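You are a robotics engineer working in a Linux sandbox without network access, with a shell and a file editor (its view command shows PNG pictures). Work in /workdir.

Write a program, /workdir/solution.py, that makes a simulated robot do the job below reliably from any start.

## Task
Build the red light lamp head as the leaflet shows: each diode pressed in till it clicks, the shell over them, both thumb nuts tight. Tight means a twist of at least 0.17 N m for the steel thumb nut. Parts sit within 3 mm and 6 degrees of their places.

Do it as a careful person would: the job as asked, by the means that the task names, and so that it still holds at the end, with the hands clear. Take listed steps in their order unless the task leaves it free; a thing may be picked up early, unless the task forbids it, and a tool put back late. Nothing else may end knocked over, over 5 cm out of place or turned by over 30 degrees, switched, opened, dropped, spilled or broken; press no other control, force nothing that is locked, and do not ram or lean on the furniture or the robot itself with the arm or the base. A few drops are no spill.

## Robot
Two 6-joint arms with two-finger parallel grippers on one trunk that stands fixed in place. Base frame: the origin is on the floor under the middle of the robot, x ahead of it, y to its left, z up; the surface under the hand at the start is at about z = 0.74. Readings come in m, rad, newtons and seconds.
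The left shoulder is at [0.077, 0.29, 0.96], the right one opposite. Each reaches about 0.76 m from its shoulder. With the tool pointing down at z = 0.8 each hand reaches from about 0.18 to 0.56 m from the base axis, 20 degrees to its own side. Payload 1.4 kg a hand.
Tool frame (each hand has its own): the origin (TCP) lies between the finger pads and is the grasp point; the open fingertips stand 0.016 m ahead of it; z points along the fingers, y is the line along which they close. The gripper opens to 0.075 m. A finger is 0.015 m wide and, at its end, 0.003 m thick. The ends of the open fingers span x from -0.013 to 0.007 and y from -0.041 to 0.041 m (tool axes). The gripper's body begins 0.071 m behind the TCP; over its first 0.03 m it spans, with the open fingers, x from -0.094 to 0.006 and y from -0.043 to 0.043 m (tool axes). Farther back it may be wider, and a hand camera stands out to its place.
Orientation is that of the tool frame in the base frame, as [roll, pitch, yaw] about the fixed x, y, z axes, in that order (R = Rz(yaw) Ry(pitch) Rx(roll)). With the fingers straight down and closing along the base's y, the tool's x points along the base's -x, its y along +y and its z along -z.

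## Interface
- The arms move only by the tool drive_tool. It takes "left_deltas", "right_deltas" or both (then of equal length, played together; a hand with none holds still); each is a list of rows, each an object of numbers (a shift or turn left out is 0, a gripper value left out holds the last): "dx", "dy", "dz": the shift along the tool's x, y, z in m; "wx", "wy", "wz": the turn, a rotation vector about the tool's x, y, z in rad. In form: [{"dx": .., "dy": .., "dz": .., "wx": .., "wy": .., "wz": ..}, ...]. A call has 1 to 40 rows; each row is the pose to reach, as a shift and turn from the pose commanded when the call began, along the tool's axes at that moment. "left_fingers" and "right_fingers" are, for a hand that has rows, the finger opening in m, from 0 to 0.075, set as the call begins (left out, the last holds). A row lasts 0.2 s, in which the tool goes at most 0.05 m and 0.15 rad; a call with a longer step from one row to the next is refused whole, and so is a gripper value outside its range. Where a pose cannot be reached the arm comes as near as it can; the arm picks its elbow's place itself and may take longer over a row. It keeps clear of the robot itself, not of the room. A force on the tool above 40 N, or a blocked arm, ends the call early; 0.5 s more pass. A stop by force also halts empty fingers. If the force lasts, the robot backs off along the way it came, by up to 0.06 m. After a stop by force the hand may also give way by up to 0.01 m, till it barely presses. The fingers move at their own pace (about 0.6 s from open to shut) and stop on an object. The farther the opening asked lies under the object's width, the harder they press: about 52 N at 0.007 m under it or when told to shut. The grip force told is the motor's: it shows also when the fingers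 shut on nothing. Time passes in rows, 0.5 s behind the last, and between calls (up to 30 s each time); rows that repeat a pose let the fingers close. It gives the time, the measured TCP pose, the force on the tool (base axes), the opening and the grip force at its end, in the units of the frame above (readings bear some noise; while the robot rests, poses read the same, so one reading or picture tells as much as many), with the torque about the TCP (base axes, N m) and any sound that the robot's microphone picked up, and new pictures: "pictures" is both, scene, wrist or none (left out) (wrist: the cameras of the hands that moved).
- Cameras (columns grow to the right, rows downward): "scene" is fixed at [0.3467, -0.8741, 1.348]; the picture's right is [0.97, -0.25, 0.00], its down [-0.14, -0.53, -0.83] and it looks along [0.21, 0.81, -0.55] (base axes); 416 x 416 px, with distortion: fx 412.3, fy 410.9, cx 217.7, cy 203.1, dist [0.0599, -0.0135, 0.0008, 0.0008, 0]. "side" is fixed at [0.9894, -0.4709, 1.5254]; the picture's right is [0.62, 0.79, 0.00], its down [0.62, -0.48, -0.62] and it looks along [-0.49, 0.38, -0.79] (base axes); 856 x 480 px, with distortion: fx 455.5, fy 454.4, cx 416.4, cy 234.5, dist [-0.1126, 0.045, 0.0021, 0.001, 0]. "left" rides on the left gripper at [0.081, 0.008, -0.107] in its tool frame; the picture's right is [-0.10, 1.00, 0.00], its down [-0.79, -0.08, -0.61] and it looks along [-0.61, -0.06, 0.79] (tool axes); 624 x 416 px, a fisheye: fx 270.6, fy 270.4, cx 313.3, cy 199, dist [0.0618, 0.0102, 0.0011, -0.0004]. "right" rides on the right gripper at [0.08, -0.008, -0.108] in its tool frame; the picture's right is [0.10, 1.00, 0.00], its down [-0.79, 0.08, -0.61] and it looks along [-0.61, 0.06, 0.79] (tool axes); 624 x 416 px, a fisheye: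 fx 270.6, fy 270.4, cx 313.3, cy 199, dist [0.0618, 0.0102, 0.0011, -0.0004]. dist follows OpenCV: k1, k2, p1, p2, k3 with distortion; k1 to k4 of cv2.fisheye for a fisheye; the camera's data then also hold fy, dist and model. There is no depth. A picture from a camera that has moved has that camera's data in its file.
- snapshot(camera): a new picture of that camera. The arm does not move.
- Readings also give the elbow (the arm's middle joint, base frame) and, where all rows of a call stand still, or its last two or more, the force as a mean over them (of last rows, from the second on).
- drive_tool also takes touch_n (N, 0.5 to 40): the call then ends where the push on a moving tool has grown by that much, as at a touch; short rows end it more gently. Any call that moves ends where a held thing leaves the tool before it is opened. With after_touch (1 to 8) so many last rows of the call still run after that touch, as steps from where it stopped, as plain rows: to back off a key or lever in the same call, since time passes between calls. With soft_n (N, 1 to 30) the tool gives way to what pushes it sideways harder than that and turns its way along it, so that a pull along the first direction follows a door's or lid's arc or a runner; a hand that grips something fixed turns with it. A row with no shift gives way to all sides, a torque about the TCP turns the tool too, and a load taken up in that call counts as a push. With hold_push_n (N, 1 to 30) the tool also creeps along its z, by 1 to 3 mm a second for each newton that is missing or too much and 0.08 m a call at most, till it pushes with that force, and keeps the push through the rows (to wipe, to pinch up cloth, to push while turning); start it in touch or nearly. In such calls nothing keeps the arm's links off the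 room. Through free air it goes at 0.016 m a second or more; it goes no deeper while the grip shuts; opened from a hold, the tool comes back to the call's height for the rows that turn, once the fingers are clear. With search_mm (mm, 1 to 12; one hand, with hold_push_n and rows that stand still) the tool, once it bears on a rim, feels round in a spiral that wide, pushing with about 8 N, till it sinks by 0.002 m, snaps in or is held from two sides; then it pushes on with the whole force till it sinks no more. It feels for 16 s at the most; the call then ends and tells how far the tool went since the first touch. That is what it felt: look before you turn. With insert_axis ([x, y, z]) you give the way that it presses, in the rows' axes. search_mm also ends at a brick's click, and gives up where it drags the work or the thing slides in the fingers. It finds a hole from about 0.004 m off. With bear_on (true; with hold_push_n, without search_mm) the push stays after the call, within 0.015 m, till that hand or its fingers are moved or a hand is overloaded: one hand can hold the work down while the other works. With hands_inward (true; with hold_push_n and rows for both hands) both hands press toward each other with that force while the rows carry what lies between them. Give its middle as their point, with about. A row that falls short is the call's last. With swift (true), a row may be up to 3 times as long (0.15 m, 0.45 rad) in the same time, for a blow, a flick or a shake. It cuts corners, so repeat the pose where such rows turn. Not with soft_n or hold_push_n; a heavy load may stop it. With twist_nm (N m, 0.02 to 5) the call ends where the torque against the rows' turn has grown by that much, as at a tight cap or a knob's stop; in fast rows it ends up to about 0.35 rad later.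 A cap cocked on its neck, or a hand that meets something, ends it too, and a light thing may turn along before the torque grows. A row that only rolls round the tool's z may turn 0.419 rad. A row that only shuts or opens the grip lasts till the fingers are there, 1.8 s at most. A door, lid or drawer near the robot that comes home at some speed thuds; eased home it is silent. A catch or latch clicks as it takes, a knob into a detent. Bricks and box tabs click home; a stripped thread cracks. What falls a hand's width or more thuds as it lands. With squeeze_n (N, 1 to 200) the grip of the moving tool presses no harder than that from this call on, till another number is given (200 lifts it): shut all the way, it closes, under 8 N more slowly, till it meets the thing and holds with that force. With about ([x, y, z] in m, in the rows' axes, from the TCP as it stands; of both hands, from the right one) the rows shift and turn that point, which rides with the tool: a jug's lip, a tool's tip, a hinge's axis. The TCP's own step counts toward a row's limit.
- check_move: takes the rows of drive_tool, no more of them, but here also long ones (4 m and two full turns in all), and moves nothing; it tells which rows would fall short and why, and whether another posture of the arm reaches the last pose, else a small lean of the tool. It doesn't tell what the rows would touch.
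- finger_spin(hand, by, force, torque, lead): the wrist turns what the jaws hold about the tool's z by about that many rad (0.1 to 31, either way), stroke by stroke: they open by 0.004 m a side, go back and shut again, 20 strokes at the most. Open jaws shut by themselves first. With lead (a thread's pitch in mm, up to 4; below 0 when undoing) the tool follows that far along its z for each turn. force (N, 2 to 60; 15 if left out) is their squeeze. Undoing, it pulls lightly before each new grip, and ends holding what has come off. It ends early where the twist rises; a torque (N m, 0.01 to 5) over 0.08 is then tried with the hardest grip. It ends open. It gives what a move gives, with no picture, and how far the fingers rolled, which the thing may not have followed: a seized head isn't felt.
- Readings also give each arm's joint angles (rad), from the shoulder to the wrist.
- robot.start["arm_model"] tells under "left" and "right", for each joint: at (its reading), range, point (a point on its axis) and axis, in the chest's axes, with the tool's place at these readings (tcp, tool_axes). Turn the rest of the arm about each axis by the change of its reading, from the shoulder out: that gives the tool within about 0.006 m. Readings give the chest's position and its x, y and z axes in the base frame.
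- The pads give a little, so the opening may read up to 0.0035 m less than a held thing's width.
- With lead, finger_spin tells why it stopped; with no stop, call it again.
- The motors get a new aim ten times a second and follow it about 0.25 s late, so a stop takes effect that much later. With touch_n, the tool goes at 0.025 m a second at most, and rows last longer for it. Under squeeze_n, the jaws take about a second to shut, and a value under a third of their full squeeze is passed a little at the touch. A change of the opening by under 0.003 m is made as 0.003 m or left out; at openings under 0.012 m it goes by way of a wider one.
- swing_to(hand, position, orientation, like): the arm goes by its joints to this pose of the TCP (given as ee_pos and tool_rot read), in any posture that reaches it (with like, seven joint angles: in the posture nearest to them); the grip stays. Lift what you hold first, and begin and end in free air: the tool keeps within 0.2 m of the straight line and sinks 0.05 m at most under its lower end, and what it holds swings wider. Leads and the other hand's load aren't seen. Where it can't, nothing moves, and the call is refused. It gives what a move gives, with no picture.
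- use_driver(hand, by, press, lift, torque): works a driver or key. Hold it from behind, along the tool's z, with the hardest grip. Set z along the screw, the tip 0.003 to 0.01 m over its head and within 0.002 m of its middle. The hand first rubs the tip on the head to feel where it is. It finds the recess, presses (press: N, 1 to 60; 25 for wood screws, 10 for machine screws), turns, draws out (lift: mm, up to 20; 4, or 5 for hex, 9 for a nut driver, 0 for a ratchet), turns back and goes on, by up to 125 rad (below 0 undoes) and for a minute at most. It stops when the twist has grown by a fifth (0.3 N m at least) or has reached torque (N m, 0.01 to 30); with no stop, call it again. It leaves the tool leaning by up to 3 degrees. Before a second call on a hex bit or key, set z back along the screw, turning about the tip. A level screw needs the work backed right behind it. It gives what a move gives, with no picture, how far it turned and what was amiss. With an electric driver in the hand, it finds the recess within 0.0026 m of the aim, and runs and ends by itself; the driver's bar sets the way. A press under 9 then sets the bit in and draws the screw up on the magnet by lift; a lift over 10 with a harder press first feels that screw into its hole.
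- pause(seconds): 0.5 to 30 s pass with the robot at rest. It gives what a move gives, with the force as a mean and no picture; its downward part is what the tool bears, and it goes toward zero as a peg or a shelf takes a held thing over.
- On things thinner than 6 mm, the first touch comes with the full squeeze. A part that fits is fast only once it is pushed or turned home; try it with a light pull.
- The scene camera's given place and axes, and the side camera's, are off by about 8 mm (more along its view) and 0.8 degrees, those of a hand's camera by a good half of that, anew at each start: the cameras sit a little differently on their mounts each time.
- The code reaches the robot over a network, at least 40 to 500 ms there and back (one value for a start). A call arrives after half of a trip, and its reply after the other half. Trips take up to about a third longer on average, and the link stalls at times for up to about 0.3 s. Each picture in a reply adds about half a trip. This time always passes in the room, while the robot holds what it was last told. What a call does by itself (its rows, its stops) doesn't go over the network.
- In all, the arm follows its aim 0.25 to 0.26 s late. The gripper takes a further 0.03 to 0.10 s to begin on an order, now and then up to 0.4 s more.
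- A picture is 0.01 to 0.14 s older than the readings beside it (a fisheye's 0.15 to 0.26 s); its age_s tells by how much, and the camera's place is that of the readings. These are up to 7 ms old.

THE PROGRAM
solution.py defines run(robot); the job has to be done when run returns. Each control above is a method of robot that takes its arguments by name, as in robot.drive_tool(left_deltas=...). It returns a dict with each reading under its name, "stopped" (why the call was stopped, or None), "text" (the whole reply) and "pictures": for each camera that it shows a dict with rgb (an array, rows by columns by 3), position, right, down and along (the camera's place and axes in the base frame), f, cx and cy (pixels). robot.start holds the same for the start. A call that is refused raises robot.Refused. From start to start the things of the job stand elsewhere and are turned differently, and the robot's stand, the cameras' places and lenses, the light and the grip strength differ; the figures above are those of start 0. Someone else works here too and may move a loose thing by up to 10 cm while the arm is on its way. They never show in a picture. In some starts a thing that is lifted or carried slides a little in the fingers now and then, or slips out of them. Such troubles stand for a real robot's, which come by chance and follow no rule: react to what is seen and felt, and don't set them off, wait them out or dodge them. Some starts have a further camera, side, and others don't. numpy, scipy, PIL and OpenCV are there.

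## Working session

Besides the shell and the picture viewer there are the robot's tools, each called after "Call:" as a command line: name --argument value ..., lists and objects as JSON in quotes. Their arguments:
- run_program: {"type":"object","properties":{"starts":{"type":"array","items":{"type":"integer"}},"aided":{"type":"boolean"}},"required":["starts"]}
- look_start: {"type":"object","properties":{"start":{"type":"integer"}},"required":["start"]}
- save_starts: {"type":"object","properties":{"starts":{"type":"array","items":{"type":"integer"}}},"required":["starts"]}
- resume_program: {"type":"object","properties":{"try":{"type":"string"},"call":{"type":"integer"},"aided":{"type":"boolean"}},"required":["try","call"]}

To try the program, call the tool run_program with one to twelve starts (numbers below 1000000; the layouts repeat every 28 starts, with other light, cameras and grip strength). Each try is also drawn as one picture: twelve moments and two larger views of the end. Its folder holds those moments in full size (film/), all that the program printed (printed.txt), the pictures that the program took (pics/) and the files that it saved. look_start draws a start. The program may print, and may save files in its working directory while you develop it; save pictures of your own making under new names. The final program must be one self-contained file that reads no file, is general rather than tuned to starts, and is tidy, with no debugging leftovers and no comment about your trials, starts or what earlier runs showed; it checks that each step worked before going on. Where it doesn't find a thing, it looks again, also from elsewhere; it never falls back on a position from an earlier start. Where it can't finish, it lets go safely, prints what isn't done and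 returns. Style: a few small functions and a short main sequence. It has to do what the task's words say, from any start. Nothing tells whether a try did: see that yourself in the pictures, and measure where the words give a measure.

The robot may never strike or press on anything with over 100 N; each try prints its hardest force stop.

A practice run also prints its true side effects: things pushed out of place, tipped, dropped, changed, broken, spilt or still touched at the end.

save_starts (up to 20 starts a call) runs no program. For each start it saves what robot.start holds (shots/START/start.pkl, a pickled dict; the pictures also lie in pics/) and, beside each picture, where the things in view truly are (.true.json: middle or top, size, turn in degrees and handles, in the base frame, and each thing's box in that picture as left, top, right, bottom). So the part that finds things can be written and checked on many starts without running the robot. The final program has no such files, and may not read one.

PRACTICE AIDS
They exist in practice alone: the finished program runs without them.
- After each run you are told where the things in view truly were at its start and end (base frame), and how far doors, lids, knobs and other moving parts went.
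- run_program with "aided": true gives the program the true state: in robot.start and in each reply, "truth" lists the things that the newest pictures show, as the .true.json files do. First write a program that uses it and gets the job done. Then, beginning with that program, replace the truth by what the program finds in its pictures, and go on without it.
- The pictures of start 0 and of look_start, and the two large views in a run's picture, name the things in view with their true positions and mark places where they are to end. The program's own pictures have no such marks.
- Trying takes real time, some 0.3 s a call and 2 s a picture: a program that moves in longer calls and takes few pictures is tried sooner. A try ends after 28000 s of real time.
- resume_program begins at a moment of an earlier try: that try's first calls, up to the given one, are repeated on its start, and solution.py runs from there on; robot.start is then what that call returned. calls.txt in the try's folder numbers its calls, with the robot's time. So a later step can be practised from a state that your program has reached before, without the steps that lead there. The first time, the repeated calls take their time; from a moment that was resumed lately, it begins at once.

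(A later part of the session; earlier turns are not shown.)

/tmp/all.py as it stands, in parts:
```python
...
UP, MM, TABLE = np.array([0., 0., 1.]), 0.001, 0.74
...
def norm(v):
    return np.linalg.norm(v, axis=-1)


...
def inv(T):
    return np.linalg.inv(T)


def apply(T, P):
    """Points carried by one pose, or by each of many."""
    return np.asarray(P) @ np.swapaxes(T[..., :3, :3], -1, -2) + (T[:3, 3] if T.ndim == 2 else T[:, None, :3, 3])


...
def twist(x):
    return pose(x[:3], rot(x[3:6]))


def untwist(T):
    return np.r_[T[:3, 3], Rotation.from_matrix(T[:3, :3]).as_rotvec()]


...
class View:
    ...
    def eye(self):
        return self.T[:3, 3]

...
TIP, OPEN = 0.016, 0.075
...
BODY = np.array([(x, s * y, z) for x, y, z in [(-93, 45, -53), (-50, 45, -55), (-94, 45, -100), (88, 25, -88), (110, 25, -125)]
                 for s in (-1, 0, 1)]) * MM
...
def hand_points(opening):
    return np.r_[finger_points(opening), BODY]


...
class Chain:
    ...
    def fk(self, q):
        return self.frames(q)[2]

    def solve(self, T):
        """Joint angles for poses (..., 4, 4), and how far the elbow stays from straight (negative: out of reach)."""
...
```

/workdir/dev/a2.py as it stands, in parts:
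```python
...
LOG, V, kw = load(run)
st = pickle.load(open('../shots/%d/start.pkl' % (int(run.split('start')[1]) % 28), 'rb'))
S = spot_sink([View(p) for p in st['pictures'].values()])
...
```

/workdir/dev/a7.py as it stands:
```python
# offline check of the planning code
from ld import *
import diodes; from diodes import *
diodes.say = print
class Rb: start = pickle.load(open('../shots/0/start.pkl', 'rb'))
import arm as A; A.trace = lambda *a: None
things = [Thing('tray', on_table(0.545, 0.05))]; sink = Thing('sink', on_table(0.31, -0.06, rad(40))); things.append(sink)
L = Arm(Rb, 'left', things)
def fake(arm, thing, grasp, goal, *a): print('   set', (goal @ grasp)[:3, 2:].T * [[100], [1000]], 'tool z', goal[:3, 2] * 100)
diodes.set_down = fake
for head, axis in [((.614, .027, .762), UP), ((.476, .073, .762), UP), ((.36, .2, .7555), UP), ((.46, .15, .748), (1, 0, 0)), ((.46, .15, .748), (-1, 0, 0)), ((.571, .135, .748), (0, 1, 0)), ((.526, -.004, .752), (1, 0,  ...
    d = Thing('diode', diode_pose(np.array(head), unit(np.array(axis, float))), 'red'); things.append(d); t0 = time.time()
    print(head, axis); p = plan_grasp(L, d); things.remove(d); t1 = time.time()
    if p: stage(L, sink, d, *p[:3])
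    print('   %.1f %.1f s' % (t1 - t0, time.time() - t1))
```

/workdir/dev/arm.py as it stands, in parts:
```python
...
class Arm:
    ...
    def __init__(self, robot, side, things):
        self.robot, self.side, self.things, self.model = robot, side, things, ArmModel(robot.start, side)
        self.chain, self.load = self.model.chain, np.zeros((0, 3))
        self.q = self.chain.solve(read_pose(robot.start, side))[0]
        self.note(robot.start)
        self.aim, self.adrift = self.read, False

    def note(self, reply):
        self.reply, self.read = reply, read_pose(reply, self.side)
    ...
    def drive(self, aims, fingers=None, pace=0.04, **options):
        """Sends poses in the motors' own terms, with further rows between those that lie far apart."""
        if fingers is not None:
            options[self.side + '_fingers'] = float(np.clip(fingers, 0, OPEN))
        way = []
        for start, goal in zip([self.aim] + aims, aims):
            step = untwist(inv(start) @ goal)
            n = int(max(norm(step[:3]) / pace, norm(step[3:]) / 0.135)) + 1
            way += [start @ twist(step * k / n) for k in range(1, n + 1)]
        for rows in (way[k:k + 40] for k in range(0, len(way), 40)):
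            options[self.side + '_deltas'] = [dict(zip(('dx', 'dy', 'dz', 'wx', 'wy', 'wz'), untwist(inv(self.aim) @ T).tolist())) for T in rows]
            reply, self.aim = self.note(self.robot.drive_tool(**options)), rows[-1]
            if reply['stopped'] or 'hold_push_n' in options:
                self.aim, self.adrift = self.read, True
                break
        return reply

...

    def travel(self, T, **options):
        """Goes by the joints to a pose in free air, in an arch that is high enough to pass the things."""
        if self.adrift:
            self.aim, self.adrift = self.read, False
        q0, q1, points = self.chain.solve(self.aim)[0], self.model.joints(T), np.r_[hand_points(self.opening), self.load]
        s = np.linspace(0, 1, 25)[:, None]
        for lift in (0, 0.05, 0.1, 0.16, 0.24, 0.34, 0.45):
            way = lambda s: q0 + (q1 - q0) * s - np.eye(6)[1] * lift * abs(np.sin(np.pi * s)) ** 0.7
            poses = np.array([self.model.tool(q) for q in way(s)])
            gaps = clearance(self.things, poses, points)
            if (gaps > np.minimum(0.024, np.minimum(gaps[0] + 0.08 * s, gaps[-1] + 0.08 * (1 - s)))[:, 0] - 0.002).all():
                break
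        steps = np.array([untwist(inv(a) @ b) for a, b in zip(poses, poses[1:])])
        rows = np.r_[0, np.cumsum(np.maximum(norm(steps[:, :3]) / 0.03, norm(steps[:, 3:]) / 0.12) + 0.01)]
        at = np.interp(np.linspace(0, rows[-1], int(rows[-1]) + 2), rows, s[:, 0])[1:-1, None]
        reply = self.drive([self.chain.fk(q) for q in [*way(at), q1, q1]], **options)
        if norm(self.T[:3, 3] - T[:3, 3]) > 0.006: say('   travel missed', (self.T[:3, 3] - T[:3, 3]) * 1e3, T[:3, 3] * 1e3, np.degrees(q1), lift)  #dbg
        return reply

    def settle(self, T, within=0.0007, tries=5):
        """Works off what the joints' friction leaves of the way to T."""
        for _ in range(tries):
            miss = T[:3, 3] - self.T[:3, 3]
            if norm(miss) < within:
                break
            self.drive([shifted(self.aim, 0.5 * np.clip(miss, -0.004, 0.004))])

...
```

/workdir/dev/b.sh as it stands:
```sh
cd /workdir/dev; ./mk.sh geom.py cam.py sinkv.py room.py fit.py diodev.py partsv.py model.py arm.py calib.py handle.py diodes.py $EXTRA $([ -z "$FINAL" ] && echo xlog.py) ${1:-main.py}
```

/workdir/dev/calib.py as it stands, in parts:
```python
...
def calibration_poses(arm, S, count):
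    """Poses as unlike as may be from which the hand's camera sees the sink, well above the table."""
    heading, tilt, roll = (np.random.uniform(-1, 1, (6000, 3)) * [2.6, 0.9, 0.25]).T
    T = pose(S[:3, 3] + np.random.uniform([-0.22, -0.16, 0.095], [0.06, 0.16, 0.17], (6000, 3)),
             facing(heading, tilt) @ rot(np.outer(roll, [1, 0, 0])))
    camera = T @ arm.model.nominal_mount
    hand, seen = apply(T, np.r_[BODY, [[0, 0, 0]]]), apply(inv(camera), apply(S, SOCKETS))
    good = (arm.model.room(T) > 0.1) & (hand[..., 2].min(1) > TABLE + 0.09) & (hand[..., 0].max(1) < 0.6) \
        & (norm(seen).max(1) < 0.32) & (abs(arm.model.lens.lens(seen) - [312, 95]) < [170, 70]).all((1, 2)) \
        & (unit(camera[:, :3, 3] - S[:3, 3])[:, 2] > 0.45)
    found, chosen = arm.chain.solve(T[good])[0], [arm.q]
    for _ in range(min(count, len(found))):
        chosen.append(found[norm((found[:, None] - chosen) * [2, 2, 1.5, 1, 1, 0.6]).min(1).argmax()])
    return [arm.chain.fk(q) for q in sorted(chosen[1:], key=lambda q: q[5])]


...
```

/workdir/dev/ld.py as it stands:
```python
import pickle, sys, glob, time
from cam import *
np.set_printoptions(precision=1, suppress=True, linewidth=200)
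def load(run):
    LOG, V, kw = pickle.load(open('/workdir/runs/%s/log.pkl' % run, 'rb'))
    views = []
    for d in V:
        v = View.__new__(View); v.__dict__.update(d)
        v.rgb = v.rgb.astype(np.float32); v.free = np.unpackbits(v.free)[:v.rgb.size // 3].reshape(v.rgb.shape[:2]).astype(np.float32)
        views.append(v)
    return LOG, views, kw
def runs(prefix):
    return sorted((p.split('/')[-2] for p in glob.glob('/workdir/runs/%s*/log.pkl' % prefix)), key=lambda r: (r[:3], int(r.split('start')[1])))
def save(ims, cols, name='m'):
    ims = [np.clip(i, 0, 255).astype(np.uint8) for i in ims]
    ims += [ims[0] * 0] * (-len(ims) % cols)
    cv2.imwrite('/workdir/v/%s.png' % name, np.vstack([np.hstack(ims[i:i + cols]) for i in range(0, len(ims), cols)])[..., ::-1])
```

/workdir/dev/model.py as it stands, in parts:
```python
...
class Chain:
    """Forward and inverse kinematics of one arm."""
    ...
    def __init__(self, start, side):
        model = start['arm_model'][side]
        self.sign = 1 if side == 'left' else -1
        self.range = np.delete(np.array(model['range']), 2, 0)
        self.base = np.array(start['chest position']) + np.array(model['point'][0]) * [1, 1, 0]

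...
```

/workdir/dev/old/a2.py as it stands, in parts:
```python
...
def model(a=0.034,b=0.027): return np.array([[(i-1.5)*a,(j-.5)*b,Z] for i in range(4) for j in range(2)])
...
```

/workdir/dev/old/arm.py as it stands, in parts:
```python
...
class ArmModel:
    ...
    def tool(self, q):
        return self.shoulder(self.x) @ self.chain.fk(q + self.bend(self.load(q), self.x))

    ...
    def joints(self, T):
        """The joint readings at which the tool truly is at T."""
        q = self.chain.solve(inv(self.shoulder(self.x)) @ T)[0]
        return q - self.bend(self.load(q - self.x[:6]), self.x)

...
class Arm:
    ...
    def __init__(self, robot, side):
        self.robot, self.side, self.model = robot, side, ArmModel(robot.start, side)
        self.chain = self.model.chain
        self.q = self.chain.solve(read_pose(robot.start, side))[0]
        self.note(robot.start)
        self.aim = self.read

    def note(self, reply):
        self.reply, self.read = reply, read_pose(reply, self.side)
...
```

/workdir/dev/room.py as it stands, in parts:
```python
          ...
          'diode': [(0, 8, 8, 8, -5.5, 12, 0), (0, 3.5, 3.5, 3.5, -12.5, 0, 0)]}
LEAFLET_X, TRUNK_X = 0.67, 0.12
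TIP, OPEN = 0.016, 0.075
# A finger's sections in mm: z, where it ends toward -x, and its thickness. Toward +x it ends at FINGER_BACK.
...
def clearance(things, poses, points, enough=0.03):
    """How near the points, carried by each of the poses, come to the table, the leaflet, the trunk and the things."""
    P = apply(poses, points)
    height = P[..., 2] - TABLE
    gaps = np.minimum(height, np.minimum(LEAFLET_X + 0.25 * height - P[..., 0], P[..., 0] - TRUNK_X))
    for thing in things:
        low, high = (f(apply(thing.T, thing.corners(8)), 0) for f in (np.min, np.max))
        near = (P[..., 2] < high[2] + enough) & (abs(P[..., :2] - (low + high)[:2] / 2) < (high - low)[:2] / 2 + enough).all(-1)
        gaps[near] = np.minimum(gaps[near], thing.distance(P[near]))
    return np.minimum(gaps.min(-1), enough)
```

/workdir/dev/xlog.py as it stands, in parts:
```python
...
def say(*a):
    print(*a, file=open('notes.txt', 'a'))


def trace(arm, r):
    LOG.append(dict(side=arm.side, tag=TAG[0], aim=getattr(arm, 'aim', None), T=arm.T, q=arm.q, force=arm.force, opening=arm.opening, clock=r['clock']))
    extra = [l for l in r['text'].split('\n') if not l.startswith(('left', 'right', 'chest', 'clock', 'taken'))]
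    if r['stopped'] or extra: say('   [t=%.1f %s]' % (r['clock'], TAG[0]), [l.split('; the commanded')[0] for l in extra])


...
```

View /workdir/runs/026_start2/film.png

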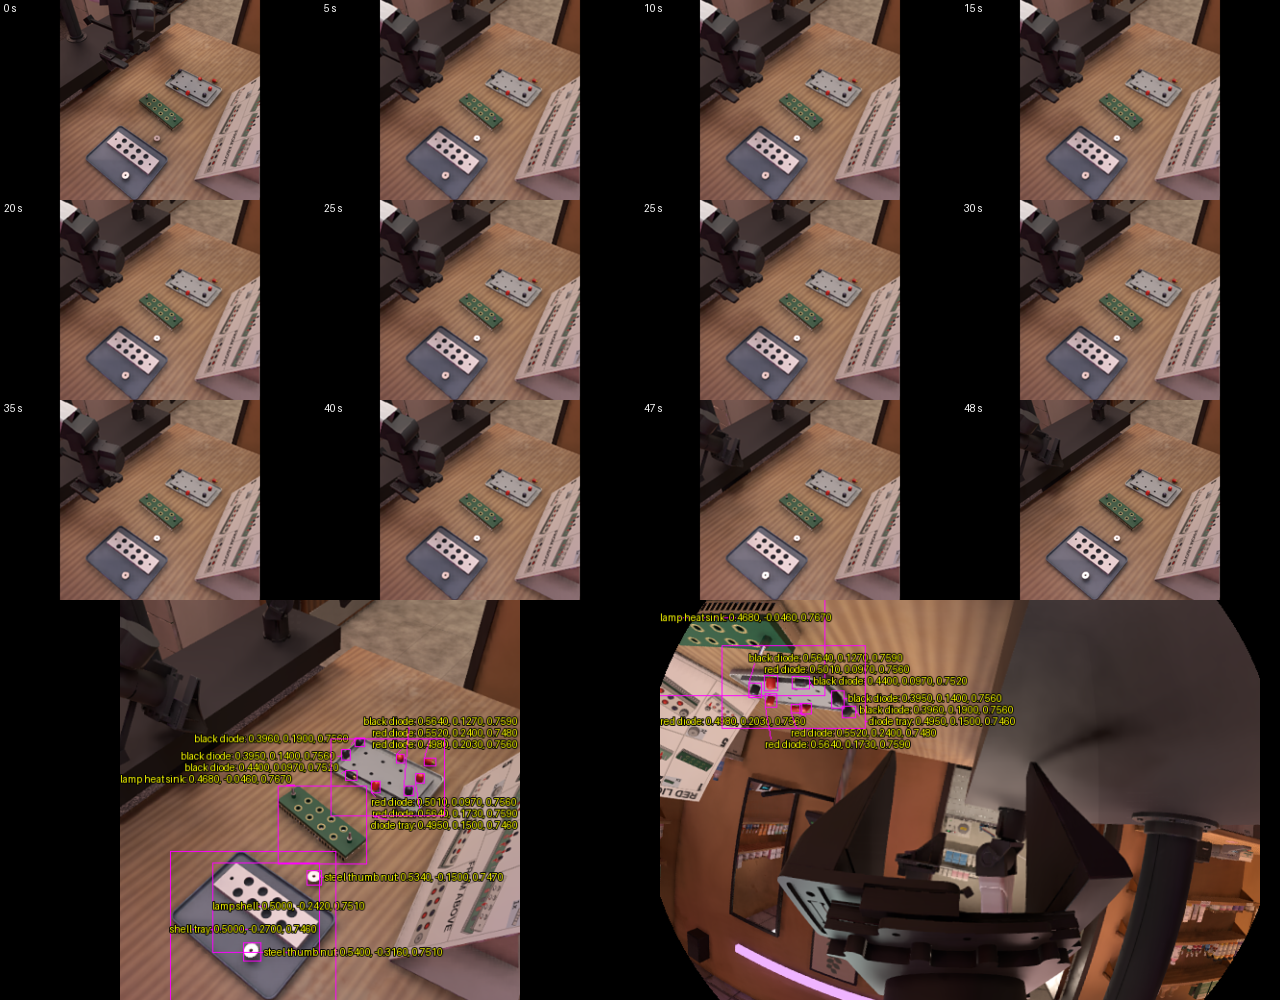

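```bash
cd /workdir/dev && python3 - <<'E'
from ld import *
from model import *
out=pickle.load(open('../runs/026_start2/probe.pkl','rb'))
st=pickle.load(open('../shots/2/start.pkl','rb')); c=Chain(st,'right'); print(c.base)
T=np.array([o[0] for o in out]); bad=np.array(['short' in o[2] for o in out]); q=np.array([o[1] for o in out])
pts=np.r_[hand_points(OPEN)[::3],BODY,[(-0.044+0.03*a,0.03*b,z) for a in(-1,1) for b in (-1,1) for z in (-0.11,-0.166)]]
P=apply(T,pts)
best=[]
for xb in np.arange(.1,.2,.01):
  for z0 in (0.7,0.78,0.8,0.82):
    for z1 in np.arange(.86,.96,.01):
        d=np.stack([P[...,0]-xb,np.maximum(P[...,2]-z1,z0-P[...,2])],-1)
        g=(norm(np.maximum(d,0))+np.minimum(d.max(-1),0)).min(1)
        for th in (0,0.01,0.02,0.03):
            best.append((np.sum((g<th)!=bad),xb,z0,z1,th))
best.sort(); print(np.array(best[:8])*[1,1e3,1e3,1e3,1e3])
_,xb,z0,z1,th=best[0]
d=np.stack([P[...,0]-xb,np.maximum(P[...,2]-z1,z0-P[...,2])],-1); g=(norm(np.maximum(d,0))+np.minimum(d.max(-1),0)).min(1)
for i in np.argsort(-g):
    if bad[i] and g[i]>th-0.002: print('gap %.0f'%(g[i]*1e3),T[i][:3,3]*1e3,np.degrees(q[i]),'r base %.0f'%(norm((P[i]-c.base)[:,:2]).min()*1e3),'minx %.0f'%(P[i,:,0].min()*1e3),out[i][2][28:110])
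print('ok with least r', np.sort(norm((P[~bad]-c.base)[...,:2]).min(1))[:10]*1e3)
E
```

```text
[ 0.1 -0.3  1. ]
[[ 28. 160. 700. 860.   0.]
 [ 28. 160. 780. 860.   0.]
 [ 30. 160. 800. 860.   0.]
 [ 34. 150. 700. 860.  10.]
 [ 34. 150. 780. 860.  10.]
 [ 34. 150. 800. 860.  10.]
 [ 34. 160. 700. 870.   0.]
 [ 34. 160. 780. 870.   0.]]
gap 69 [ 216.9 -385.4  927.9] [-31.4 -41.7 145.3  46.7  84.  -11.2] r base 19 minx 59  row 3 (row 3: the arm would meet the robot's body; short by 0.039 m and 0.14 rad;
gap 58 [ 193.  -405.9  931.9] [  8.8 -31.9 149.5  65.3 121.8 -89.5] r base 73 minx 120  row 3 (row 3: the arm would meet the robot's body; short by 0.009 m and 0.105 rad
gap 52 [ 151.3 -240.   933.3] [ 21.9 -67.5 149.2  64.2  83.2   2.7] r base 17 minx -4  row 2, 3 (row 2: the arm would meet the robot's body; short by 0.008 m and 0.035 
gap 48 [ 212.2 -317.9  890.4] [-16.  -51.2 156.8  43.5  80.1  -4.9] r base 8 minx 50  row 2, 3 (row 2: the arm would meet the robot's body; short by 0.012 m and 0.052 
gap 48 [ 144.3 -284.5  931.8] [-37.2 -53.6 146.3  80.1  80.   53.1] r base 7 minx 67  row 3 (row 3: the arm would meet the robot's body; short by 0.04 m and 0.454 rad;
gap 44 [ 143.8 -203.1  919.2] [ 25.5 -59.4 152.   60.8  61.8 -43.9] r base 34 minx 76  row 3 (row 3: the arm would meet the robot's body; short by 0.027 m and 0.297 rad
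gap 36 [ 211.7 -394.2  895.3] [-30.3 -19.8 139.4  48.8  90.5  -4.1] r base 46 minx 83  row 3 (row 3: the arm would meet the robot's body; short by 0.007 m and 0.017 rad
gap 33 [ 146.3 -272.8  939.8] [ 83.8   3.  141.6  81.9 116.7 -11.9] r base 29 minx 47  row 3 (row 3: the arm would meet the robot's body; short by 0.022 m and 0.314 rad
gap 22 [ 137.4 -269.5  901.6] [ -4.1 -11.3 140.7  71.4  84.5  27.4] r base 46 minx 82  row 3 (row 3: the arm would meet the robot's body; short by 0.007 m and 0.035 rad
gap 10 [ 187.5 -269.4  864. ] [ 28.5 -70.6 166.8  49.3 110.4  35.5] r base 28 minx 21  row 2, 3 (row 2: the arm would meet the robot's body; short by 0.018 m and 0.087 
gap 5 [233.5  65.1 760. ] [ 63.2  31.2 125.6 -10.   83.3 -12.6] r base 242 minx 165  row 3 (row 3: the arm would meet the robot's body; short by 0.003 m and 0.017 rad
gap 4 [ 227.2 -214.1  854.5] [ 28.5 -47.1 167.5  20.5  96.4  18.9] r base 32 minx 62  row 2, 3 (row 2: the arm would meet the robot's body; short by 0.003 m and 0.017 
gap 2 [228.8 -74.5 762.5] [ 39.2  21.4 139.8  13.4  51.8 -88.5] r base 210 minx 162  row 3 (row 3: the arm would meet the robot's body; short by 0.014 m and 0.157 rad
gap 2 [ 139.8 -194.9  884.3] [ 34.3 -18.8 143.7  55.8  79.6  16.1] r base 29 minx 42  row 3 (row 3: the arm would meet the robot's body; short by 0.019 m and 0.035 rad
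gap -1 [ 208.3 -129.2  785.5] [ 40.1   0.8 155.7  11.   92.9  82.6] r base 149 minx 87  row 3 (row 3: the arm would meet the robot's body; short by 0.014 m and 0.07 rad;
gap -1 [ 158.3 -378.4  884.5] [-55.8 -43.8 154.   51.6  76.5  -1.9] r base 16 minx 33  row 2, 3 (row 2: the arm would meet the robot's body; short by 0.021 m and 0.087 
gap -1 [ 268.5 -411.   789. ] [-45.5   6.6 151.3  17.2  80.2  99.2] r base 144 minx 150  row 3 (row 3: the arm would meet the robot's body; short by 0.023 m and 0.227 rad
gap -2 [ 223.8 -171.7  767.9] [ 47.5  15.4 143.6  18.3  95.2 -25.5] r base 101 minx 155  row 3 (row 3: the arm would meet the robot's body; short by 0.01 m and 0.087 rad;
gap -2 [ 197.8 -144.8  792.6] [ 48.3   7.8 143.2  23.7  94.9  19.8] r base 88 minx 74  row 3 (row 3: the arm would meet the robot's body; short by 0.01 m and 0.035 rad;
ok with least r [24.  31.3 35.3 55.1 55.6 56.5 59.  59.2 60.4 62.4]
```

```bash
cd /workdir/dev && python3 - <<'E'
import pickle, numpy as np
print({tuple(np.round(pickle.load(open('../shots/%d/start.pkl'%s,'rb'))['arm_model']['left']['point'][0],3)) for s in range(28)})
s=open('room.py').read()
s=s.replace("LEAFLET_X, TRUNK_X = 0.67, 0.12\n","LEAFLET_X, BEAM_X, BEAM_TOP, ARM_FOOT = 0.67, 0.172, 0.88, (0.057, 0.29)\n")
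s=s.replace("""    height = P[..., 2] - TABLE
    gaps = np.minimum(height, np.minimum(LEAFLET_X + 0.25 * height - P[..., 0], P[..., 0] - TRUNK_X))
""","""    x, y, z = np.moveaxis(P, -1, 0)
    robot = np.minimum(np.maximum(x - BEAM_X, z - BEAM_TOP), np.hypot(x - ARM_FOOT[0], abs(y) - ARM_FOOT[1]) - 0.08)
    gaps = np.minimum(np.minimum(z - TABLE, LEAFLET_X + 0.25 * (z - TABLE) - x), robot)
""").replace("the leaflet, the trunk and","the leaflet, the robot and")
open('room.py','w').write(s)
s=open('arm.py').read()
a=s.index("    def travel("); b=s.index("    def settle(")
s=s[:a]+'''    def catch_up(self):
        """In free air, draws what is known of the commanded pose toward the readings; tells whether it was far off."""
        lag = untwist(inv(self.aim) @ self.read)
        far = norm(lag[:3]) > 0.006 or norm(lag[3:]) > 0.02
        self.aim = self.aim @ twist(lag * (1 if far else 0.25))
        return far

    def arch(self, goal):
        """Poses on the way by the joints to a goal, with the shoulder or the elbow lifted enough to pass the things."""
        start, points, s = self.chain.solve(self.aim)[0], np.r_[hand_points(self.opening), self.load], np.linspace(0, 1, 25)
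        true = lambda q: self.model.tool(np.clip(q, *self.chain.range.T))
        ways = []
        for lift, joint in [(0, 1), *((lift, joint) for lift in (0.05, 0.1, 0.17, 0.27, 0.4) for joint in (1, 2))]:
            way = start + np.outer(s, goal - start) - np.outer(abs(np.sin(np.pi * s)) ** 0.7, np.eye(6)[joint] * lift)
            gaps = clearance(self.things, np.array([true(q) for q in way]), points)
            spare = (gaps - np.minimum(0.024, np.minimum(gaps[0] + 0.08 * s, gaps[-1] + 0.08 * (1 - s)))).min()
            ways.append((-spare, len(ways), way))
            if spare > -0.002:
                break
        if min(ways)[0] > 0.008: say('   tight way', min(ways)[:2])  #dbg
        return np.clip(min(ways)[2], *self.chain.range.T)

    def travel(self, T, **options):
        """Goes to a pose in free air, and once more if the arm ends elsewhere."""
        self.catch_up()
        for _ in range(2):
            way = self.arch(self.model.joints(T))
            poses = [self.chain.fk(q) for q in way]
            steps = np.array([untwist(inv(a) @ b) for a, b in zip(poses, poses[1:])])
            rows = np.r_[0, np.cumsum(np.maximum(norm(steps[:, :3]) / 0.03, norm(steps[:, 3:]) / 0.12) + 0.01)]
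            at = np.r_[np.linspace(0, rows[-1], int(rows[-1]) + 2)[1:], rows[-1]]
            self.drive([self.chain.fk(q) for q in np.transpose([np.interp(at, rows, q) for q in way.T])], **options)
            if not self.catch_up() and not self.reply['stopped']:
                break
            say('   travel missed', (self.T[:3, 3] - T[:3, 3]) * 1e3, T[:3, 3] * 1e3, np.degrees(way[-1]))  #dbg

'''+s[b:]
s=s.replace("self.aim, self.adrift = self.read, False\n\n    def note","self.aim = self.read\n\n    def note").replace("self.aim, self.adrift = self.read, True","self.aim = self.read")
open('arm.py','w').write(s)
s=open('calib.py').read()
s=s.replace("""    found, chosen = arm.chain""","""    good[good] = clearance([], T[good], hand_points(OPEN)) > 0.025
    found, chosen = arm.chain""")
open('calib.py','w').write(s)
s=open('xlog.py').read()
s=s.replace("if not l.startswith(('left', 'right', 'chest', 'clock', 'taken'))]","if not l.startswith(('left_', 'right_', 'chest', 'clock', 'taken')) and 'joints allow' not in l]")
open('xlog.py','w').write(s)
E
grep -n adrift *.py; python3 a7.py | grep stage; ./b.sh
```

```text
{(np.float64(0.06), np.float64(0.3), np.float64(-0.041))}
   stage at [280.  20.] heading -75 option 0 cost 0.5
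   stage at [280.  20.] heading -45 option 3 cost 0.3
   stage at [280.  20.] heading 0 option 2 cost 0.3
   stage at [280.  40.] heading -120 option 2 cost 0.6
   stage at [280.  20.] heading 45 option 0 cost 0.7
   stage at [260.  20.] heading 45 option 0 cost 0.7
   stage at [280.  20.] heading -120 option 3 cost 0.4
   stage at [280.  20.] heading -105 option 0 cost 0.5
built 1379
```

Call:
run_program --starts '[0,2,3]' --aided true

```text
start 0: the program ran to its end; ended at 982 s after 546 calls; force stops 0; side effects: none; picture: runs/027_start0/film.png
truly, at the start (base frame, m): lamp heat sink middle [0.477, -0.133, 0.767], turned 15.0 degrees; lamp shell middle [0.55, -0.342, 0.751], turned 0.0 degrees; red diode middle [0.416, 0.026, 0.748], turned -159.0 degrees; black diode middle [0.539, -0.003, 0.756], turned 38.0 degrees; black diode middle [0.451, 0.103, 0.752], turned -85.0 degrees; red diode middle [0.46, 0.14, 0.748], turned 74.0 degrees; red diode middle [0.571, 0.13, 0.748], turned -66.0 degrees; black diode middle [0.468, -0.004, 0.756], turned -147.0 degrees; black diode middle [0.614, 0.027, 0.759], turned -90.0 degrees; red diode middle [0.614, 0.073, 0.759], turned -90.0 degrees; steel thumb nut middle [0.587, -0.412, 0.751], turned 17.0 degrees; steel thumb nut middle [0.485, -0.262, 0.747], turned -152.0 degrees; diode tray middle [0.545, 0.05, 0.746], turned -90.0 degrees; shell tray middle [0.55, -0.37, 0.746], turned -90.0 degrees
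truly, at the end (base frame, m): lamp heat sink middle [0.301, -0.048, 0.767], turned 50.0 degrees; lamp shell middle [0.55, -0.342, 0.751], turned 0.0 degrees; red diode middle [0.28, -0.095, 0.773], turned 41.0 degrees; black diode middle [0.301, -0.069, 0.773], turned 140.0 degrees; black diode middle [0.344, -0.019, 0.773], turned 175.0 degrees; red diode middle [0.28, -0.052, 0.773], turned 151.0 degrees; red diode middle [0.322, -0.044, 0.773], turned 113.0 degrees; black diode middle [0.259, -0.077, 0.773], turned 112.0 degrees; black diode middle [0.302, -0.027, 0.773], turned 60.0 degrees; red diode middle [0.323, -0.002, 0.773], turned -137.0 degrees; steel thumb nut middle [0.587, -0.412, 0.751], turned 17.0 degrees; steel thumb nut middle [0.485, -0.262, 0.747], turned -152.0 degrees; diode tray middle [0.545, 0.049, 0.746], turned -90.0 degrees; shell tray middle [0.55, -0.37, 0.746], turned -90.0 degrees

start 2: the program ran to its end; ended at 759 s after 391 calls; force stops 0; side effects: none; picture: runs/027_start2/film.png
truly, at the start (base frame, m): lamp heat sink middle [0.468, -0.046, 0.767], turned 172.0 degrees; lamp shell middle [0.5, -0.242, 0.751], turned 0.0 degrees; red diode middle [0.498, 0.203, 0.756], turned -118.0 degrees; black diode middle [0.395, 0.14, 0.756], turned -48.0 degrees; black diode middle [0.44, 0.097, 0.752], turned -92.0 degrees; red diode middle [0.552, 0.24, 0.748], turned -170.0 degrees; red diode middle [0.501, 0.097, 0.756], turned -147.0 degrees; black diode middle [0.396, 0.19, 0.756], turned -83.0 degrees; black diode middle [0.564, 0.127, 0.759], turned -90.0 degrees; red diode middle [0.564, 0.173, 0.759], turned -90.0 degrees; steel thumb nut middle [0.534, -0.15, 0.747], turned 61.0 degrees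; steel thumb nut middle [0.54, -0.316, 0.751], turned -90.0 degrees; diode tray middle [0.495, 0.15, 0.746], turned -90.0 degrees; shell tray middle [0.5, -0.27, 0.746], turned -90.0 degrees
truly, at the end (base frame, m): lamp heat sink middle [0.281, 0.007, 0.767], turned -123.0 degrees; lamp shell middle [0.5, -0.242, 0.751], turned 0.0 degrees; red diode middle [0.261, 0.001, 0.773], turned -134.0 degrees; black diode middle [0.394, 0.14, 0.756], turned -48.0 degrees; black diode middle [0.44, 0.097, 0.752], turned -92.0 degrees; red diode middle [0.297, 0.056, 0.773], turned 115.0 degrees; red diode middle [0.265, -0.041, 0.773], turned -150.0 degrees; black diode middle [0.395, 0.19, 0.756], turned -82.0 degrees; black diode middle [0.564, 0.127, 0.759], turned -90.0 degrees; red diode middle [0.301, 0.014, 0.773], turned -128.0 degrees; steel thumb nut middle [0.534, -0.15, 0.747], turned 61.0 degrees; steel thumb nut middle [0.54, -0.316, 0.751], turned -90.0 degrees; diode tray middle [0.494, 0.15, 0.746], turned -90.0 degrees; shell tray middle [0.5, -0.27, 0.746], turned -90.0 degrees
Not done: a red diode is not in its socket

start 3: the program ran to its end; ended at 716 s after 305 calls; force stops 2, the hardest at 50 N; side effects: none; picture: runs/027_start3/film.png
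truly, at the start (base frame, m): lamp heat sink middle [0.465, -0.046, 0.767], turned -134.0 degrees; lamp shell middle [0.494, -0.232, 0.751], turned 6.0 degrees; red diode middle [0.462, 0.095, 0.755], turned -68.0 degrees; black diode middle [0.362, 0.208, 0.748], turned 178.0 degrees; black diode middle [0.307, 0.113, 0.748], turned -126.0 degrees; red diode middle [0.518, 0.127, 0.759], turned -90.0 degrees; red diode middle [0.396, 0.17, 0.756], turned 48.0 degrees; black diode middle [0.533, 0.23, 0.748], turned -72.0 degrees; black diode middle [0.564, 0.127, 0.759], turned -90.0 degrees; red diode middle [0.564, 0.173, 0.759], turned -90.0 degrees; steel thumb nut middle [0.415, -0.303, 0.751], turned 164.0 degrees; steel thumb nut middle [0.568, -0.282, 0.751], turned -164.0 degrees; diode tray middle [0.495, 0.15, 0.746], turned -90.0 degrees; shell tray middle [0.497, -0.26, 0.746], turned -84.0 degrees
truly, at the end (base frame, m): lamp heat sink middle [0.327, 0.258, 0.775], turned -158.0 degrees; lamp shell middle [0.494, -0.232, 0.751], turned 6.0 degrees; red diode middle [0.267, 0.022, 0.753], turned -90.0 degrees; black diode middle [0.259, 0.243, 0.748], turned 9.0 degrees; black diode middle [0.245, 0.207, 0.748], turned -85.0 degrees; red diode middle [0.306, 0.182, 0.753], turned 144.0 degrees; red diode middle [0.287, 0.228, 0.785], turned -38.0 degrees; black diode middle [0.609, 0.28, 0.748], turned -151.0 degrees; black diode middle [0.571, 0.177, 0.759], turned -138.0 degrees; red diode middle [0.604, 0.208, 0.759], turned -138.0 degrees; steel thumb nut middle [0.415, -0.303, 0.751], turned 164.0 degrees; steel thumb nut middle [0.568, -0.282, 0.751], turned -164.0 degrees; diode tray middle [0.542, 0.244, 0.746], turned -138.0 degrees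; shell tray middle [0.497, -0.26, 0.746], turned -84.0 degrees
Not done: a red diode is not in its socket
```

```bash
cd /workdir/runs && tail -n +9 027_start0/notes.txt | cut -c1-230 | head -75
```

```text
   travel missed [-2.6 -0.2  6.8] [290.9 -48.9 790. ] [ 47.9  37.  100.8  41.1  91.   -2.1]
   [t=146.8 sink] ['stopped in row 5 (right hand): the force on the tool changed by as much as was asked']
   down: miss [-2.2 -0.8  0.4 -0.2 -0.5  0. ] dz -0.4 F [-0.6 -0.2 -1.4]
bench [292.2 -48.6 740. ] 49.950331060889624 0.36354978843060914
recal [(11, 0.92), (12, 0.96)]
d0 t=206 v40 red [408.7  26.9 748.1] tilt 89 az 111 m 0.89 tries 0 ('true', [-7.3, 0.9, 0.1], 90)
   plan lean -40 at [ 1.1  0.  14.3] w 0.016 0.008 tilt 49 roll -1 cost 3.2 of 3.4
   take: seen shift [-0.4 -0.5  0.3] miss [-0.2  0.5  0.1 -0.   0.1 -0.1] F [-0.2 -0.3 -1.2]
   stage at [260.  40.] heading 45 option 1 cost 0.9
   [t=227.4 d0] ['stopped in row 6 (left hand): the force on the tool changed by as much as was asked']
   down: miss [-0.1  0.3  0.1  0.1  0.4  0.2] dz -0.1 F [ 1.  -0.3  0.5]
d0 t=240 v43 red [261.9  40.4 752.6] tilt 0 az 0 m 1.00 tries -2 ('true', [-8.1, 0.4, -0.4], 0)
   plan lean 0 at [ 0.  0. 15.] w 0.016 0.014 tilt -0 roll 0 cost 0.8 of 0.9
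   take: seen shift [-0.1 -0.   0. ] miss [-0.7 -0.3  0.3  0.1  0.1 -0.1] F [0.3 0.4 0.1]
   hover miss [ 0.5 -0.3  0.7 -0.   0.3  0.1] true offset [ 0.5  0.6 10. ] 0
   [t=270.4 d0] ['the left tool went since the first touch: [0.0, 0.0004, -0.0052]', 'heard: snap', 'stopped in row 5 (left hand): it sank and bears again, or is held from two sides']
   pressed [-1.7 -0.2 -1. ] F [-1.1  0.8  3.6]
   eased [-1.5 -0.2 -1.1] F [-0.3  1.1  3.8]
DONE 0 real 274
d3 t=291 v49 red [452.4 141.9 747.7] tilt 90 az 74 m 0.93 tries 0 ('true', [-7.6, 1.9, -0.3], 90)
   plan lean -40 at [ 1.1  0.  14.3] w 0.016 0.014 tilt 50 roll -0 cost 2.6 of 3.0
   take: seen shift [-1.1  0.1  0.2] miss [ 0.3 -0.5  0.2 -0.1  0.3  0. ] F [-0.7  0.   1.7]
   stage at [320. 100.] heading -135 option 0 cost 0.9
   [t=313.1 d3] ['stopped in row 8 (left hand): the force on the tool changed by as much as was asked']
   down: miss [-0.6  0.   0.8 -0.2  0.2  0.1] dz -1.0 F [-1.  -0.7  0.4]
d3 t=325 v52 red [320.5  99.1 752.7] tilt 0 az 0 m 0.95 tries -2 ('true', [-8.5, 1.1, -0.3], 0)
   plan lean 0 at [ 0.  0. 15.] w 0.016 0.014 tilt -0 roll 0 cost 0.8 of 0.9
   take: seen shift [-0.2 -0.  -0. ] miss [-0.2 -0.1 -0.2 -0.1  0.1 -0.3] F [-0.6 -0.7  0.9]
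   hover miss [ 0.3 -0.3  0.   0.1  0.1 -0. ] true offset [-0.1 -0.  12. ] 0
   [t=349.4 d3] ['the left tool went since the first touch: [0.0002, 0.0003, -0.0055]', 'heard: snap', 'stopped in row 5 (left hand): it sank and bears again, or is held from two sides']
   pressed [-1.2  0.2 -0.8] F [-0.1  0.9  4.8]
   eased [-1.1  0.  -0.5] F [-0.8  1.7  2.1]
DONE 3 real 357
d4 t=369 v58 red [564.2 132.2 746.7] tilt 89 az -66 m 0.90 tries 0 ('true', [-6.8, 2.2, -1.3], 90)
   plan lean 110 at [-3.2  0.  15.5] w 0.016 0.014 tilt 21 roll -1 cost 7.3 of 7.7
   take: seen shift [-0.4  0.3 -0.2] miss [ 0.5 -0.2  1.1  0.1  0.1  0.1] F [ 1.   0.2 -0.7]
   stage at [460. 180.] heading 60 option 2 cost 2.0
   [t=390.9 d4] ['stopped in row 5 (left hand): the force on the tool changed by as much as was asked']
   down: miss [ 0.6 -0.3 -3.  -0.1 -0.   0.1] dz 2.6 F [ 0.1  0.5 -0.4]
d4 t=402 v61 red [461.9 182.  747.6] tilt 90 az -121 m 0.87 tries -2 ('true', [-8.1, 3.0, -0.4], 90)
   plan lean -40 at [ 1.1  0.  15.8] w 0.016 0.014 tilt 50 roll -0 cost 2.8 of 2.8
   take: seen shift [-0.3  0.7  0.4] miss [ 0.6 -0.1  0.  -0.3  0.1 -0.3] F [0.3 0.5 0.5]
   stage at [280.  60.] heading 60 option 0 cost 0.5
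   [t=421.6 d4] ['stopped in row 7 (left hand): the force on the tool changed by as much as was asked']
   down: miss [ 1.3 -1.2  1.  -0.1  0.3 -0.1] dz 0.1 F [-0.2  0.5 -0.5]
d4 t=434 v64 red [281.4  58.  752.5] tilt 0 az 0 m 0.99 tries -2 ('true', [-7.6, 1.0, -0.5], 0)
   plan lean 0 at [ 0.  0. 15.] w 0.016 0.014 tilt -0 roll 0 cost 0.8 of 0.8
   take: seen shift [-0.5  0.2 -0. ] miss [-0.3  0.5 -0.4  0.1 -0.   0.3] F [0.2 0.  0.2]
   hover miss [ 0.   0.2  0.4 -0.1 -0.1 -0. ] true offset [ 0.1  0.  12. ] 0
   [t=458.6 d4] ['the left tool went since the first touch: [-0.0002, 0.0002, -0.0053]', 'heard: snap', 'stopped in row 5 (left hand): it sank and bears again, or is held from two sides']
   pressed [-0.3  0.1 -1.4] F [ 1.1 -1.6  5.3]
   eased [-0.3 -0.2 -1.3] F [ 1.4 -0.2  2.3]
DONE 4 real 475
d7 t=477 v70 red [609.9  76.  757.5] tilt 0 az 0 m 0.94 tries 0 ('true', [-4.1, 3.0, -1.5], 0)
   plan lean 30 at [ 4.5  0.  16.1] w 0.016 0.014 tilt 30 roll 0 cost 2.6 of 2.7
   take: seen shift [-1.   0.8 -0.4] miss [-1.7 -0.1 -0.6 -0.1 -0.3 -0.1] F [-4.2  1.6  0.6]
   stage at [260.  40.] heading -90 option 0 cost 0.5
   [t=500.4 d7] ['stopped in row 7 (left hand): the force on the tool changed by as much as was asked']
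   down: miss [ 1.1 -1.1 -0.4  0.1  0.1 -0.1] dz -0.2 F [ 0.7 -0.6  1.4]
d7 t=515 v73 red [258.3  42.7 752.7] tilt 0 az 0 m 0.98 tries -2 ('true', [-7.7, 0.7, -0.3], 0)
   plan lean 0 at [ 0.  0. 15.] w 0.016 0.014 tilt -0 roll 0 cost 0.8 of 0.9
   take: seen shift [-0.2  0.8 -0.2] miss [ 0.5  0.2 -0.1  0.1  0.  -0. ] F [-0.4 -0.1  0.7]
   hover miss [-0.2  0.2  0.5 -0.   0.  -0.2] true offset [ 0.5  0.4 12. ] 0
   [t=541.0 d7] ['the left tool went since the first touch: [-0.0003, -0.0004, -0.0056]', 'heard: snap', 'stopped in row 5 (left hand): it sank and bears again, or is held from two sides']
   pressed [-0.4 -0.  -1.2] F [ 1.2 -2.7  7.5]
   eased [-0.6  0.  -1.4] F [ 0.  -0.4  3.6]
DONE 7 real 562
d1 t=558 v79 black [460.6  -2.5 756.2] tilt 92 az 165 m 0.73 tries 0 ('true', [-7.4, 1.5, 0.2], 91)
   plan lean -80 at [ 0.  0. 17.] w 0.016 0.014 tilt 12 roll -1 cost 7.7 of 8.0
   take: seen shift [-0.4 -0.6 -0. ] miss [-0.4  0.4 -0.1 -0.1 -0.1 -0.1] F [0.4 0.  0.4]
   stage at [260.  40.] heading -120 option 0 cost 0.5
   [t=582.2 d1] ['stopped in row 6 (left hand): the force on the tool changed by as much as was asked']
   down: miss [ 1.6 -0.5 -1.2 -0.1  0.1 -0.1] dz 0.9 F [0.7 0.  0.8]
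d1 t=594 v82 black [259.8  41.8 748.3] tilt 90 az 61 m 0.84 tries -2 ('true', [-7.2, -0.2, 0.3], 90)
   plan lean -38 at [ 1.2  0.  14.4] w 0.016 0.014 tilt 52 roll 0 cost 2.6 of 3.0
```

```bash
cd /workdir/runs && for s in 2 3; do echo == $s; grep -v "^   plan\|^   stage\|^   down\|changed by as much\|^nut\|^dish\|^shell" 027_start$s/notes.txt | cut -c1-260 | head -48; done
```

```text
== 2
cal [7, 6] [np.float64(0.9), np.float64(0.8)] [471.2 -47.6] -8.636999785234737
tray 0.86 0.63 [498.9 150.1]
survey [('r', 559, 239, 747, 0.99), ('r', 504, 202, 754, 0.87), ('r', 506, 96, 756, 0.86), ('b', 401, 190, 755, 0.84), ('b', 400, 140, 756, 0.83), ('b', 445, 96, 752, 0.82), ('r', 575, 174, 753, 1.01), ('b', 569, 125, 754, 1.0), ('r', 543, 231, 760, 0.96)]
   take: seen shift [0.  0.  0.2] miss [-0.5 -0.3  0.1  0.1 -0.1  0.2] F [-3.4 -0.1  0.4]
bench [311.1 -30.1 740. ] 30.089171620911056 0.38535993021351267
recal [(11, 1.0), (10, 0.9)]
d0 t=204 v40 red [506.   97.3 754.9] tilt 31 az 89 m 0.89 tries 0 ('true', [5.0, 0.3, -1.1], 31)
   take: seen shift [ 0.3 -0.7  0.4] miss [ 0.2 -0.4  0.2 -0.1  0.1  0.1] F [-2.5  1.1  1. ]
   tight way (np.float64(0.009431536143743265), 9)
d0 t=235 v43 red [280.   40.  753.3] tilt 0 az 0 m 0.90 tries -2 ('true', [4.0, -1.0, 0.3], 0)
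   take: seen shift [-0.1 -0.  -0. ] miss [-0.1  0.2 -0.1  0.1 -0.5 -0. ] F [-0.6  0.1  0.5]
   hover miss [ 0.2  0.4  0.5  0.1 -0.3  0.1] true offset [ 0.5  0.1 11. ] 0
   [t=257.8 d0] ['the left tool went since the first touch: [-0.0006, 0.0006, -0.0049]', 'heard: snap', 'stopped in row 5 (left hand): it sank and bears again, or is held from two sides']
   pressed [-2.8 -0.1 -0.6] F [-0.9  2.   3.3]
   eased [-2.6 -0.3 -0.5] F [-0.4  2.5  3. ]
DONE 0 real 264
d3 t=274 v49 red [503.9 203.1 754.2] tilt 34 az -90 m 0.90 tries 0 ('true', [5.9, 0.1, -1.8], 35)
   take: seen shift [-1.6  0.6  0.3] miss [ 0.3  0.4  0.2  0.1 -0.   0.1] F [ 0.3 -0.7 -0.7]
d3 t=309 v52 red [280.7  40.4 751.6] tilt 0 az 0 m 0.97 tries -2 ('true', [3.7, -0.6, -1.4], 0)
   take: seen shift [-0.7  0.4 -0.1] miss [ 0.1  0.2 -0.5  0.  -0.4 -0.1] F [ 0.1 -0.2  0.6]
   hover miss [ 0.2  0.1 -0.2 -0.1  0.   0.1] true offset [ 1.  -1.4 13. ] 1
   [t=332.0 d3] ['the left tool went since the first touch: [-0.0002, -0.0002, -0.0048]', 'heard: snap', 'stopped in row 5 (left hand): it sank and bears again, or is held from two sides']
   pressed [-1.1  0.8 -1.3] F [1.4 0.8 3.6]
   eased [-1.4  0.7 -1.5] F [ 1.2 -0.6  4.6]
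DONE 3 real 343
d4 t=348 v58 red [569.4 172.6 757.5] tilt 0 az 0 m 0.94 tries 0 ('true', [5.4, -0.4, -1.5], 0)
   take: seen shift [-1.9 -0.2 -0. ] miss [-0.  -0.5  0.1 -0.2  0.3 -0.1] F [-2.4  0.1 -0.4]
   hover miss [-0.6 -0.5 -0.5  0.2 -0.  -0.2] true offset [ 1.  -0.6 13. ] 0
   [t=380.6 d4] ['the left tool went since the first touch: [0.0001, -0.0002, -0.0045]', 'heard: snap', 'stopped in row 5 (left hand): it sank and bears again, or is held from two sides']
   pressed [-1.7 -1.  -1.2] F [1.5 0.7 4.2]
   eased [-1.7 -1.2 -1.2] F [2.2 0.4 4.4]
DONE 4 real 404
d7 t=400 v64 red [558.8 239.6 747.1] tilt 90 az -171 m 1.00 tries 0 ('true', [6.8, -0.4, -0.9], 90)
   take: seen shift [0.4 0.5 0.5] miss [ 0.   0.1  0.3 -0.3  0.   0. ] F [-0.4  0.7  0.1]
d7 t=433 v67 red [278.8  39.4 752.8] tilt 0 az 0 m 0.96 tries -2 ('true', [3.8, -0.6, -0.2], 0)
   take: seen shift [-0.1  0.   0. ] miss [-0.2 -0.1 -0.4 -0.  -0.1 -0.1] F [ 0.2 -0.6  0.8]
   hover miss [ 0.  -0.  -0.3 -0.2  0.2  0.2] true offset [-0.1 -0.4 13. ] 1
   [t=467.2 d7] ['the left tool went since the first touch: [0.0001, 0.0006, -0.0025]']
   pressed [-1.1  0.6  0.7] F [-1.  -0.2  7.6]
   eased [-0.9  0.7  1.1] F [-0.6  0.1  3.2]
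   [t=473.3 d7] ['heard: snap']
   no diode
tray 0.89 0.64 [499.  149.8]
survey [('b', 400, 140, 755, 0.87), ('b', 574, 121, 751, 1.02), ('b', 401, 190, 754, 0.76), ('b', 446, 96, 751, 0.67)]
   no diode
tray 0.85 0.62 [499.8 149.8]
survey [('b', 569, 125, 758, 0.88), ('b', 400, 190, 755, 0.82), ('b', 399, 139, 755, 0.78), ('b', 445, 96, 752, 0.67), ('b', 397, 150, 762, 0.64), ('r', 234, -18, 747, 0.62)]
   no diode
== 3
cal [8, 6] [np.float64(0.88), np.float64(0.76)] [457.  -49.9] 45.07845000320386
tray 0.87 0.60 [488.9 146.1]
survey [('r', 560, 168, 759, 0.98), ('b', 302, 110, 746, 0.96), ('r', 391, 168, 755, 0.92), ('r', 457, 92, 755, 0.88), ('b', 358, 206, 746, 0.85), ('r', 511, 123, 749, 1.02), ('b', 559, 122, 756, 1.0), ('b', 529, 225, 749, 0.71)]
   take: seen shift [ 0.   0.  -1.2] miss [ 0.5  0.1 -0.2  0.   0.   0.2] F [-1.3 -1.4  0.2]
   travel missed [-2.7 -0.9  5.4] [309.6 -50.4 790.7] [45.5 37.7 98.3 39.9 89.6  3. ]
bench [311.6 -48.2 740. ] 39.99992988062722 0.23673064968317775
recal [(12, 0.93), (10, 0.89)]
d0 t=253 v40 red [455.2  91.4 755.2] tilt 38 az -91 m 0.76 tries 0 ('true', [-6.8, -3.6, 0.2], 37)
   take: seen shift [-1.1  1.1 -0.1] miss [-0.8  0.4  0.8 -0.1 -0.1  0.1] F [-2.6  1.1  1.2]
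   tight way (np.float64(0.009951129182174757), 9)
   no diode
d0 t=305 v46 red [389.9 167.  756.3] tilt 26 az 5 m 0.79 tries 0 ('true', [-6.1, -3.0, 0.3], 26)
   take: seen shift [-1.6  0.9 -0.1] miss [-0.4  0.2 -0.3  0.2  0.1 -0. ] F [ 0.2 -0.3  0.7]
d0 t=344 v49 red [260.2  18.7 752.8] tilt 0 az 0 m 0.98 tries -2 ('true', [-7.8, -3.3, -0.2], 0)
   take: seen shift [-0.8  0.4 -0.1] miss [ 0.4 -0.3  0.5 -0.1 -0.1  0. ] F [0.  0.6 0.2]
   hover miss [-0.5  0.9 -1.1 -0.1 -0.1  0. ] true offset [ 1.5 -0.3 12. ] 0
   [t=392.3 d0] ['the left tool went since the first touch: [0.0002, 0.0003, -0.0032]']
   pressed [1.7 0.7 2.3] F [-1.3 -2.6  8.6]
   eased [2.  0.9 2.5] F [-3.2  0.8  2.5]
   [t=401.3 d0] ['heard: snap']
   travel missed [ 17.8 -22.5   8.2] [299.8 180.4 787. ] [ 30.9  23.8 123.8  32.   91.  -26.8]
   [t=402.9 d0] ['stops so far: 1, the hardest at 50 N', 'stopped in row 3 (left hand): the force on the tool passed its limit at 50 N (the readings are from after the stop)']
   travel missed [ 17.6 -23.5  10.8] [299.8 180.4 787. ] [ 30.9  23.8 123.8  32.   91.  -26.8]
   [t=404.7 d0] ['stops so far: 2, the hardest at 50 N', 'stopped in row 4 (left hand): the force on the tool passed its limit at 48 N (the readings are from after the stop)']
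   [t=408.8 d0] ['stops so far: 2, the hardest at 50 N']
   [t=411.0 d0] ['stops so far: 2, the hardest at 50 N']
   [t=413.1 d0] ['stops so far: 2, the hardest at 50 N']
   [t=419.4 d0] ['stops so far: 2, the hardest at 50 N']
   no diode
   [t=423.2 d0] ['stops so far: 2, the hardest at 50 N']
   [t=431.6 d0] ['stops so far: 2, the hardest at 50 N']
d0 t=432 v56 red [222.   34.6 747.9] tilt 90 az -172 m 0.93 tries 0 ('true', [-7.0, -2.4, -0.1], 90)
   [t=439.1 d0] ['stops so far: 2, the hardest at 50 N']
   [t=441.2 d0] ['stops so far: 2, the hardest at 50 N']
   [t=442.4 d0] ['stops so far: 2, the hardest at 50 N']
   [t=443.6 d0] ['stops so far: 2, the hardest at 50 N']
   [t=445.8 d0] ['stops so far: 2, the hardest at 50 N']
   [t=447.2 d0] ['stops so far: 2, the hardest at 50 N']
   take: seen shift [-1.8  0.6 -0.1] miss [ 0.3  0.  -0.4 -0.2  0.3  0.2] F [-1.2  1.4  0.7]
   [t=449.0 d0] ['stops so far: 2, the hardest at 50 N']
   [t=451.0 d0] ['stops so far: 2, the hardest at 50 N']
   [t=455.9 d0] ['stops so far: 2, the hardest at 50 N']
   [t=457.5 d0] ['stops so far: 2, the hardest at 50 N']
   [t=461.9 d0] ['stops so far: 2, the hardest at 50 N']
   [t=464.1 d0] ['stops so far: 2, the hardest at 50 N']
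   [t=467.1 d0] ['stops so far: 2, the hardest at 50 N']
   [t=473.5 d0] ['stops so far: 2, the hardest at 50 N']
d0 t=474 v59 red [281.5  37.6 748.6] tilt 90 az 75 m 0.79 tries -2 ('true', [-7.5, -4.4, 0.6], 90)
```

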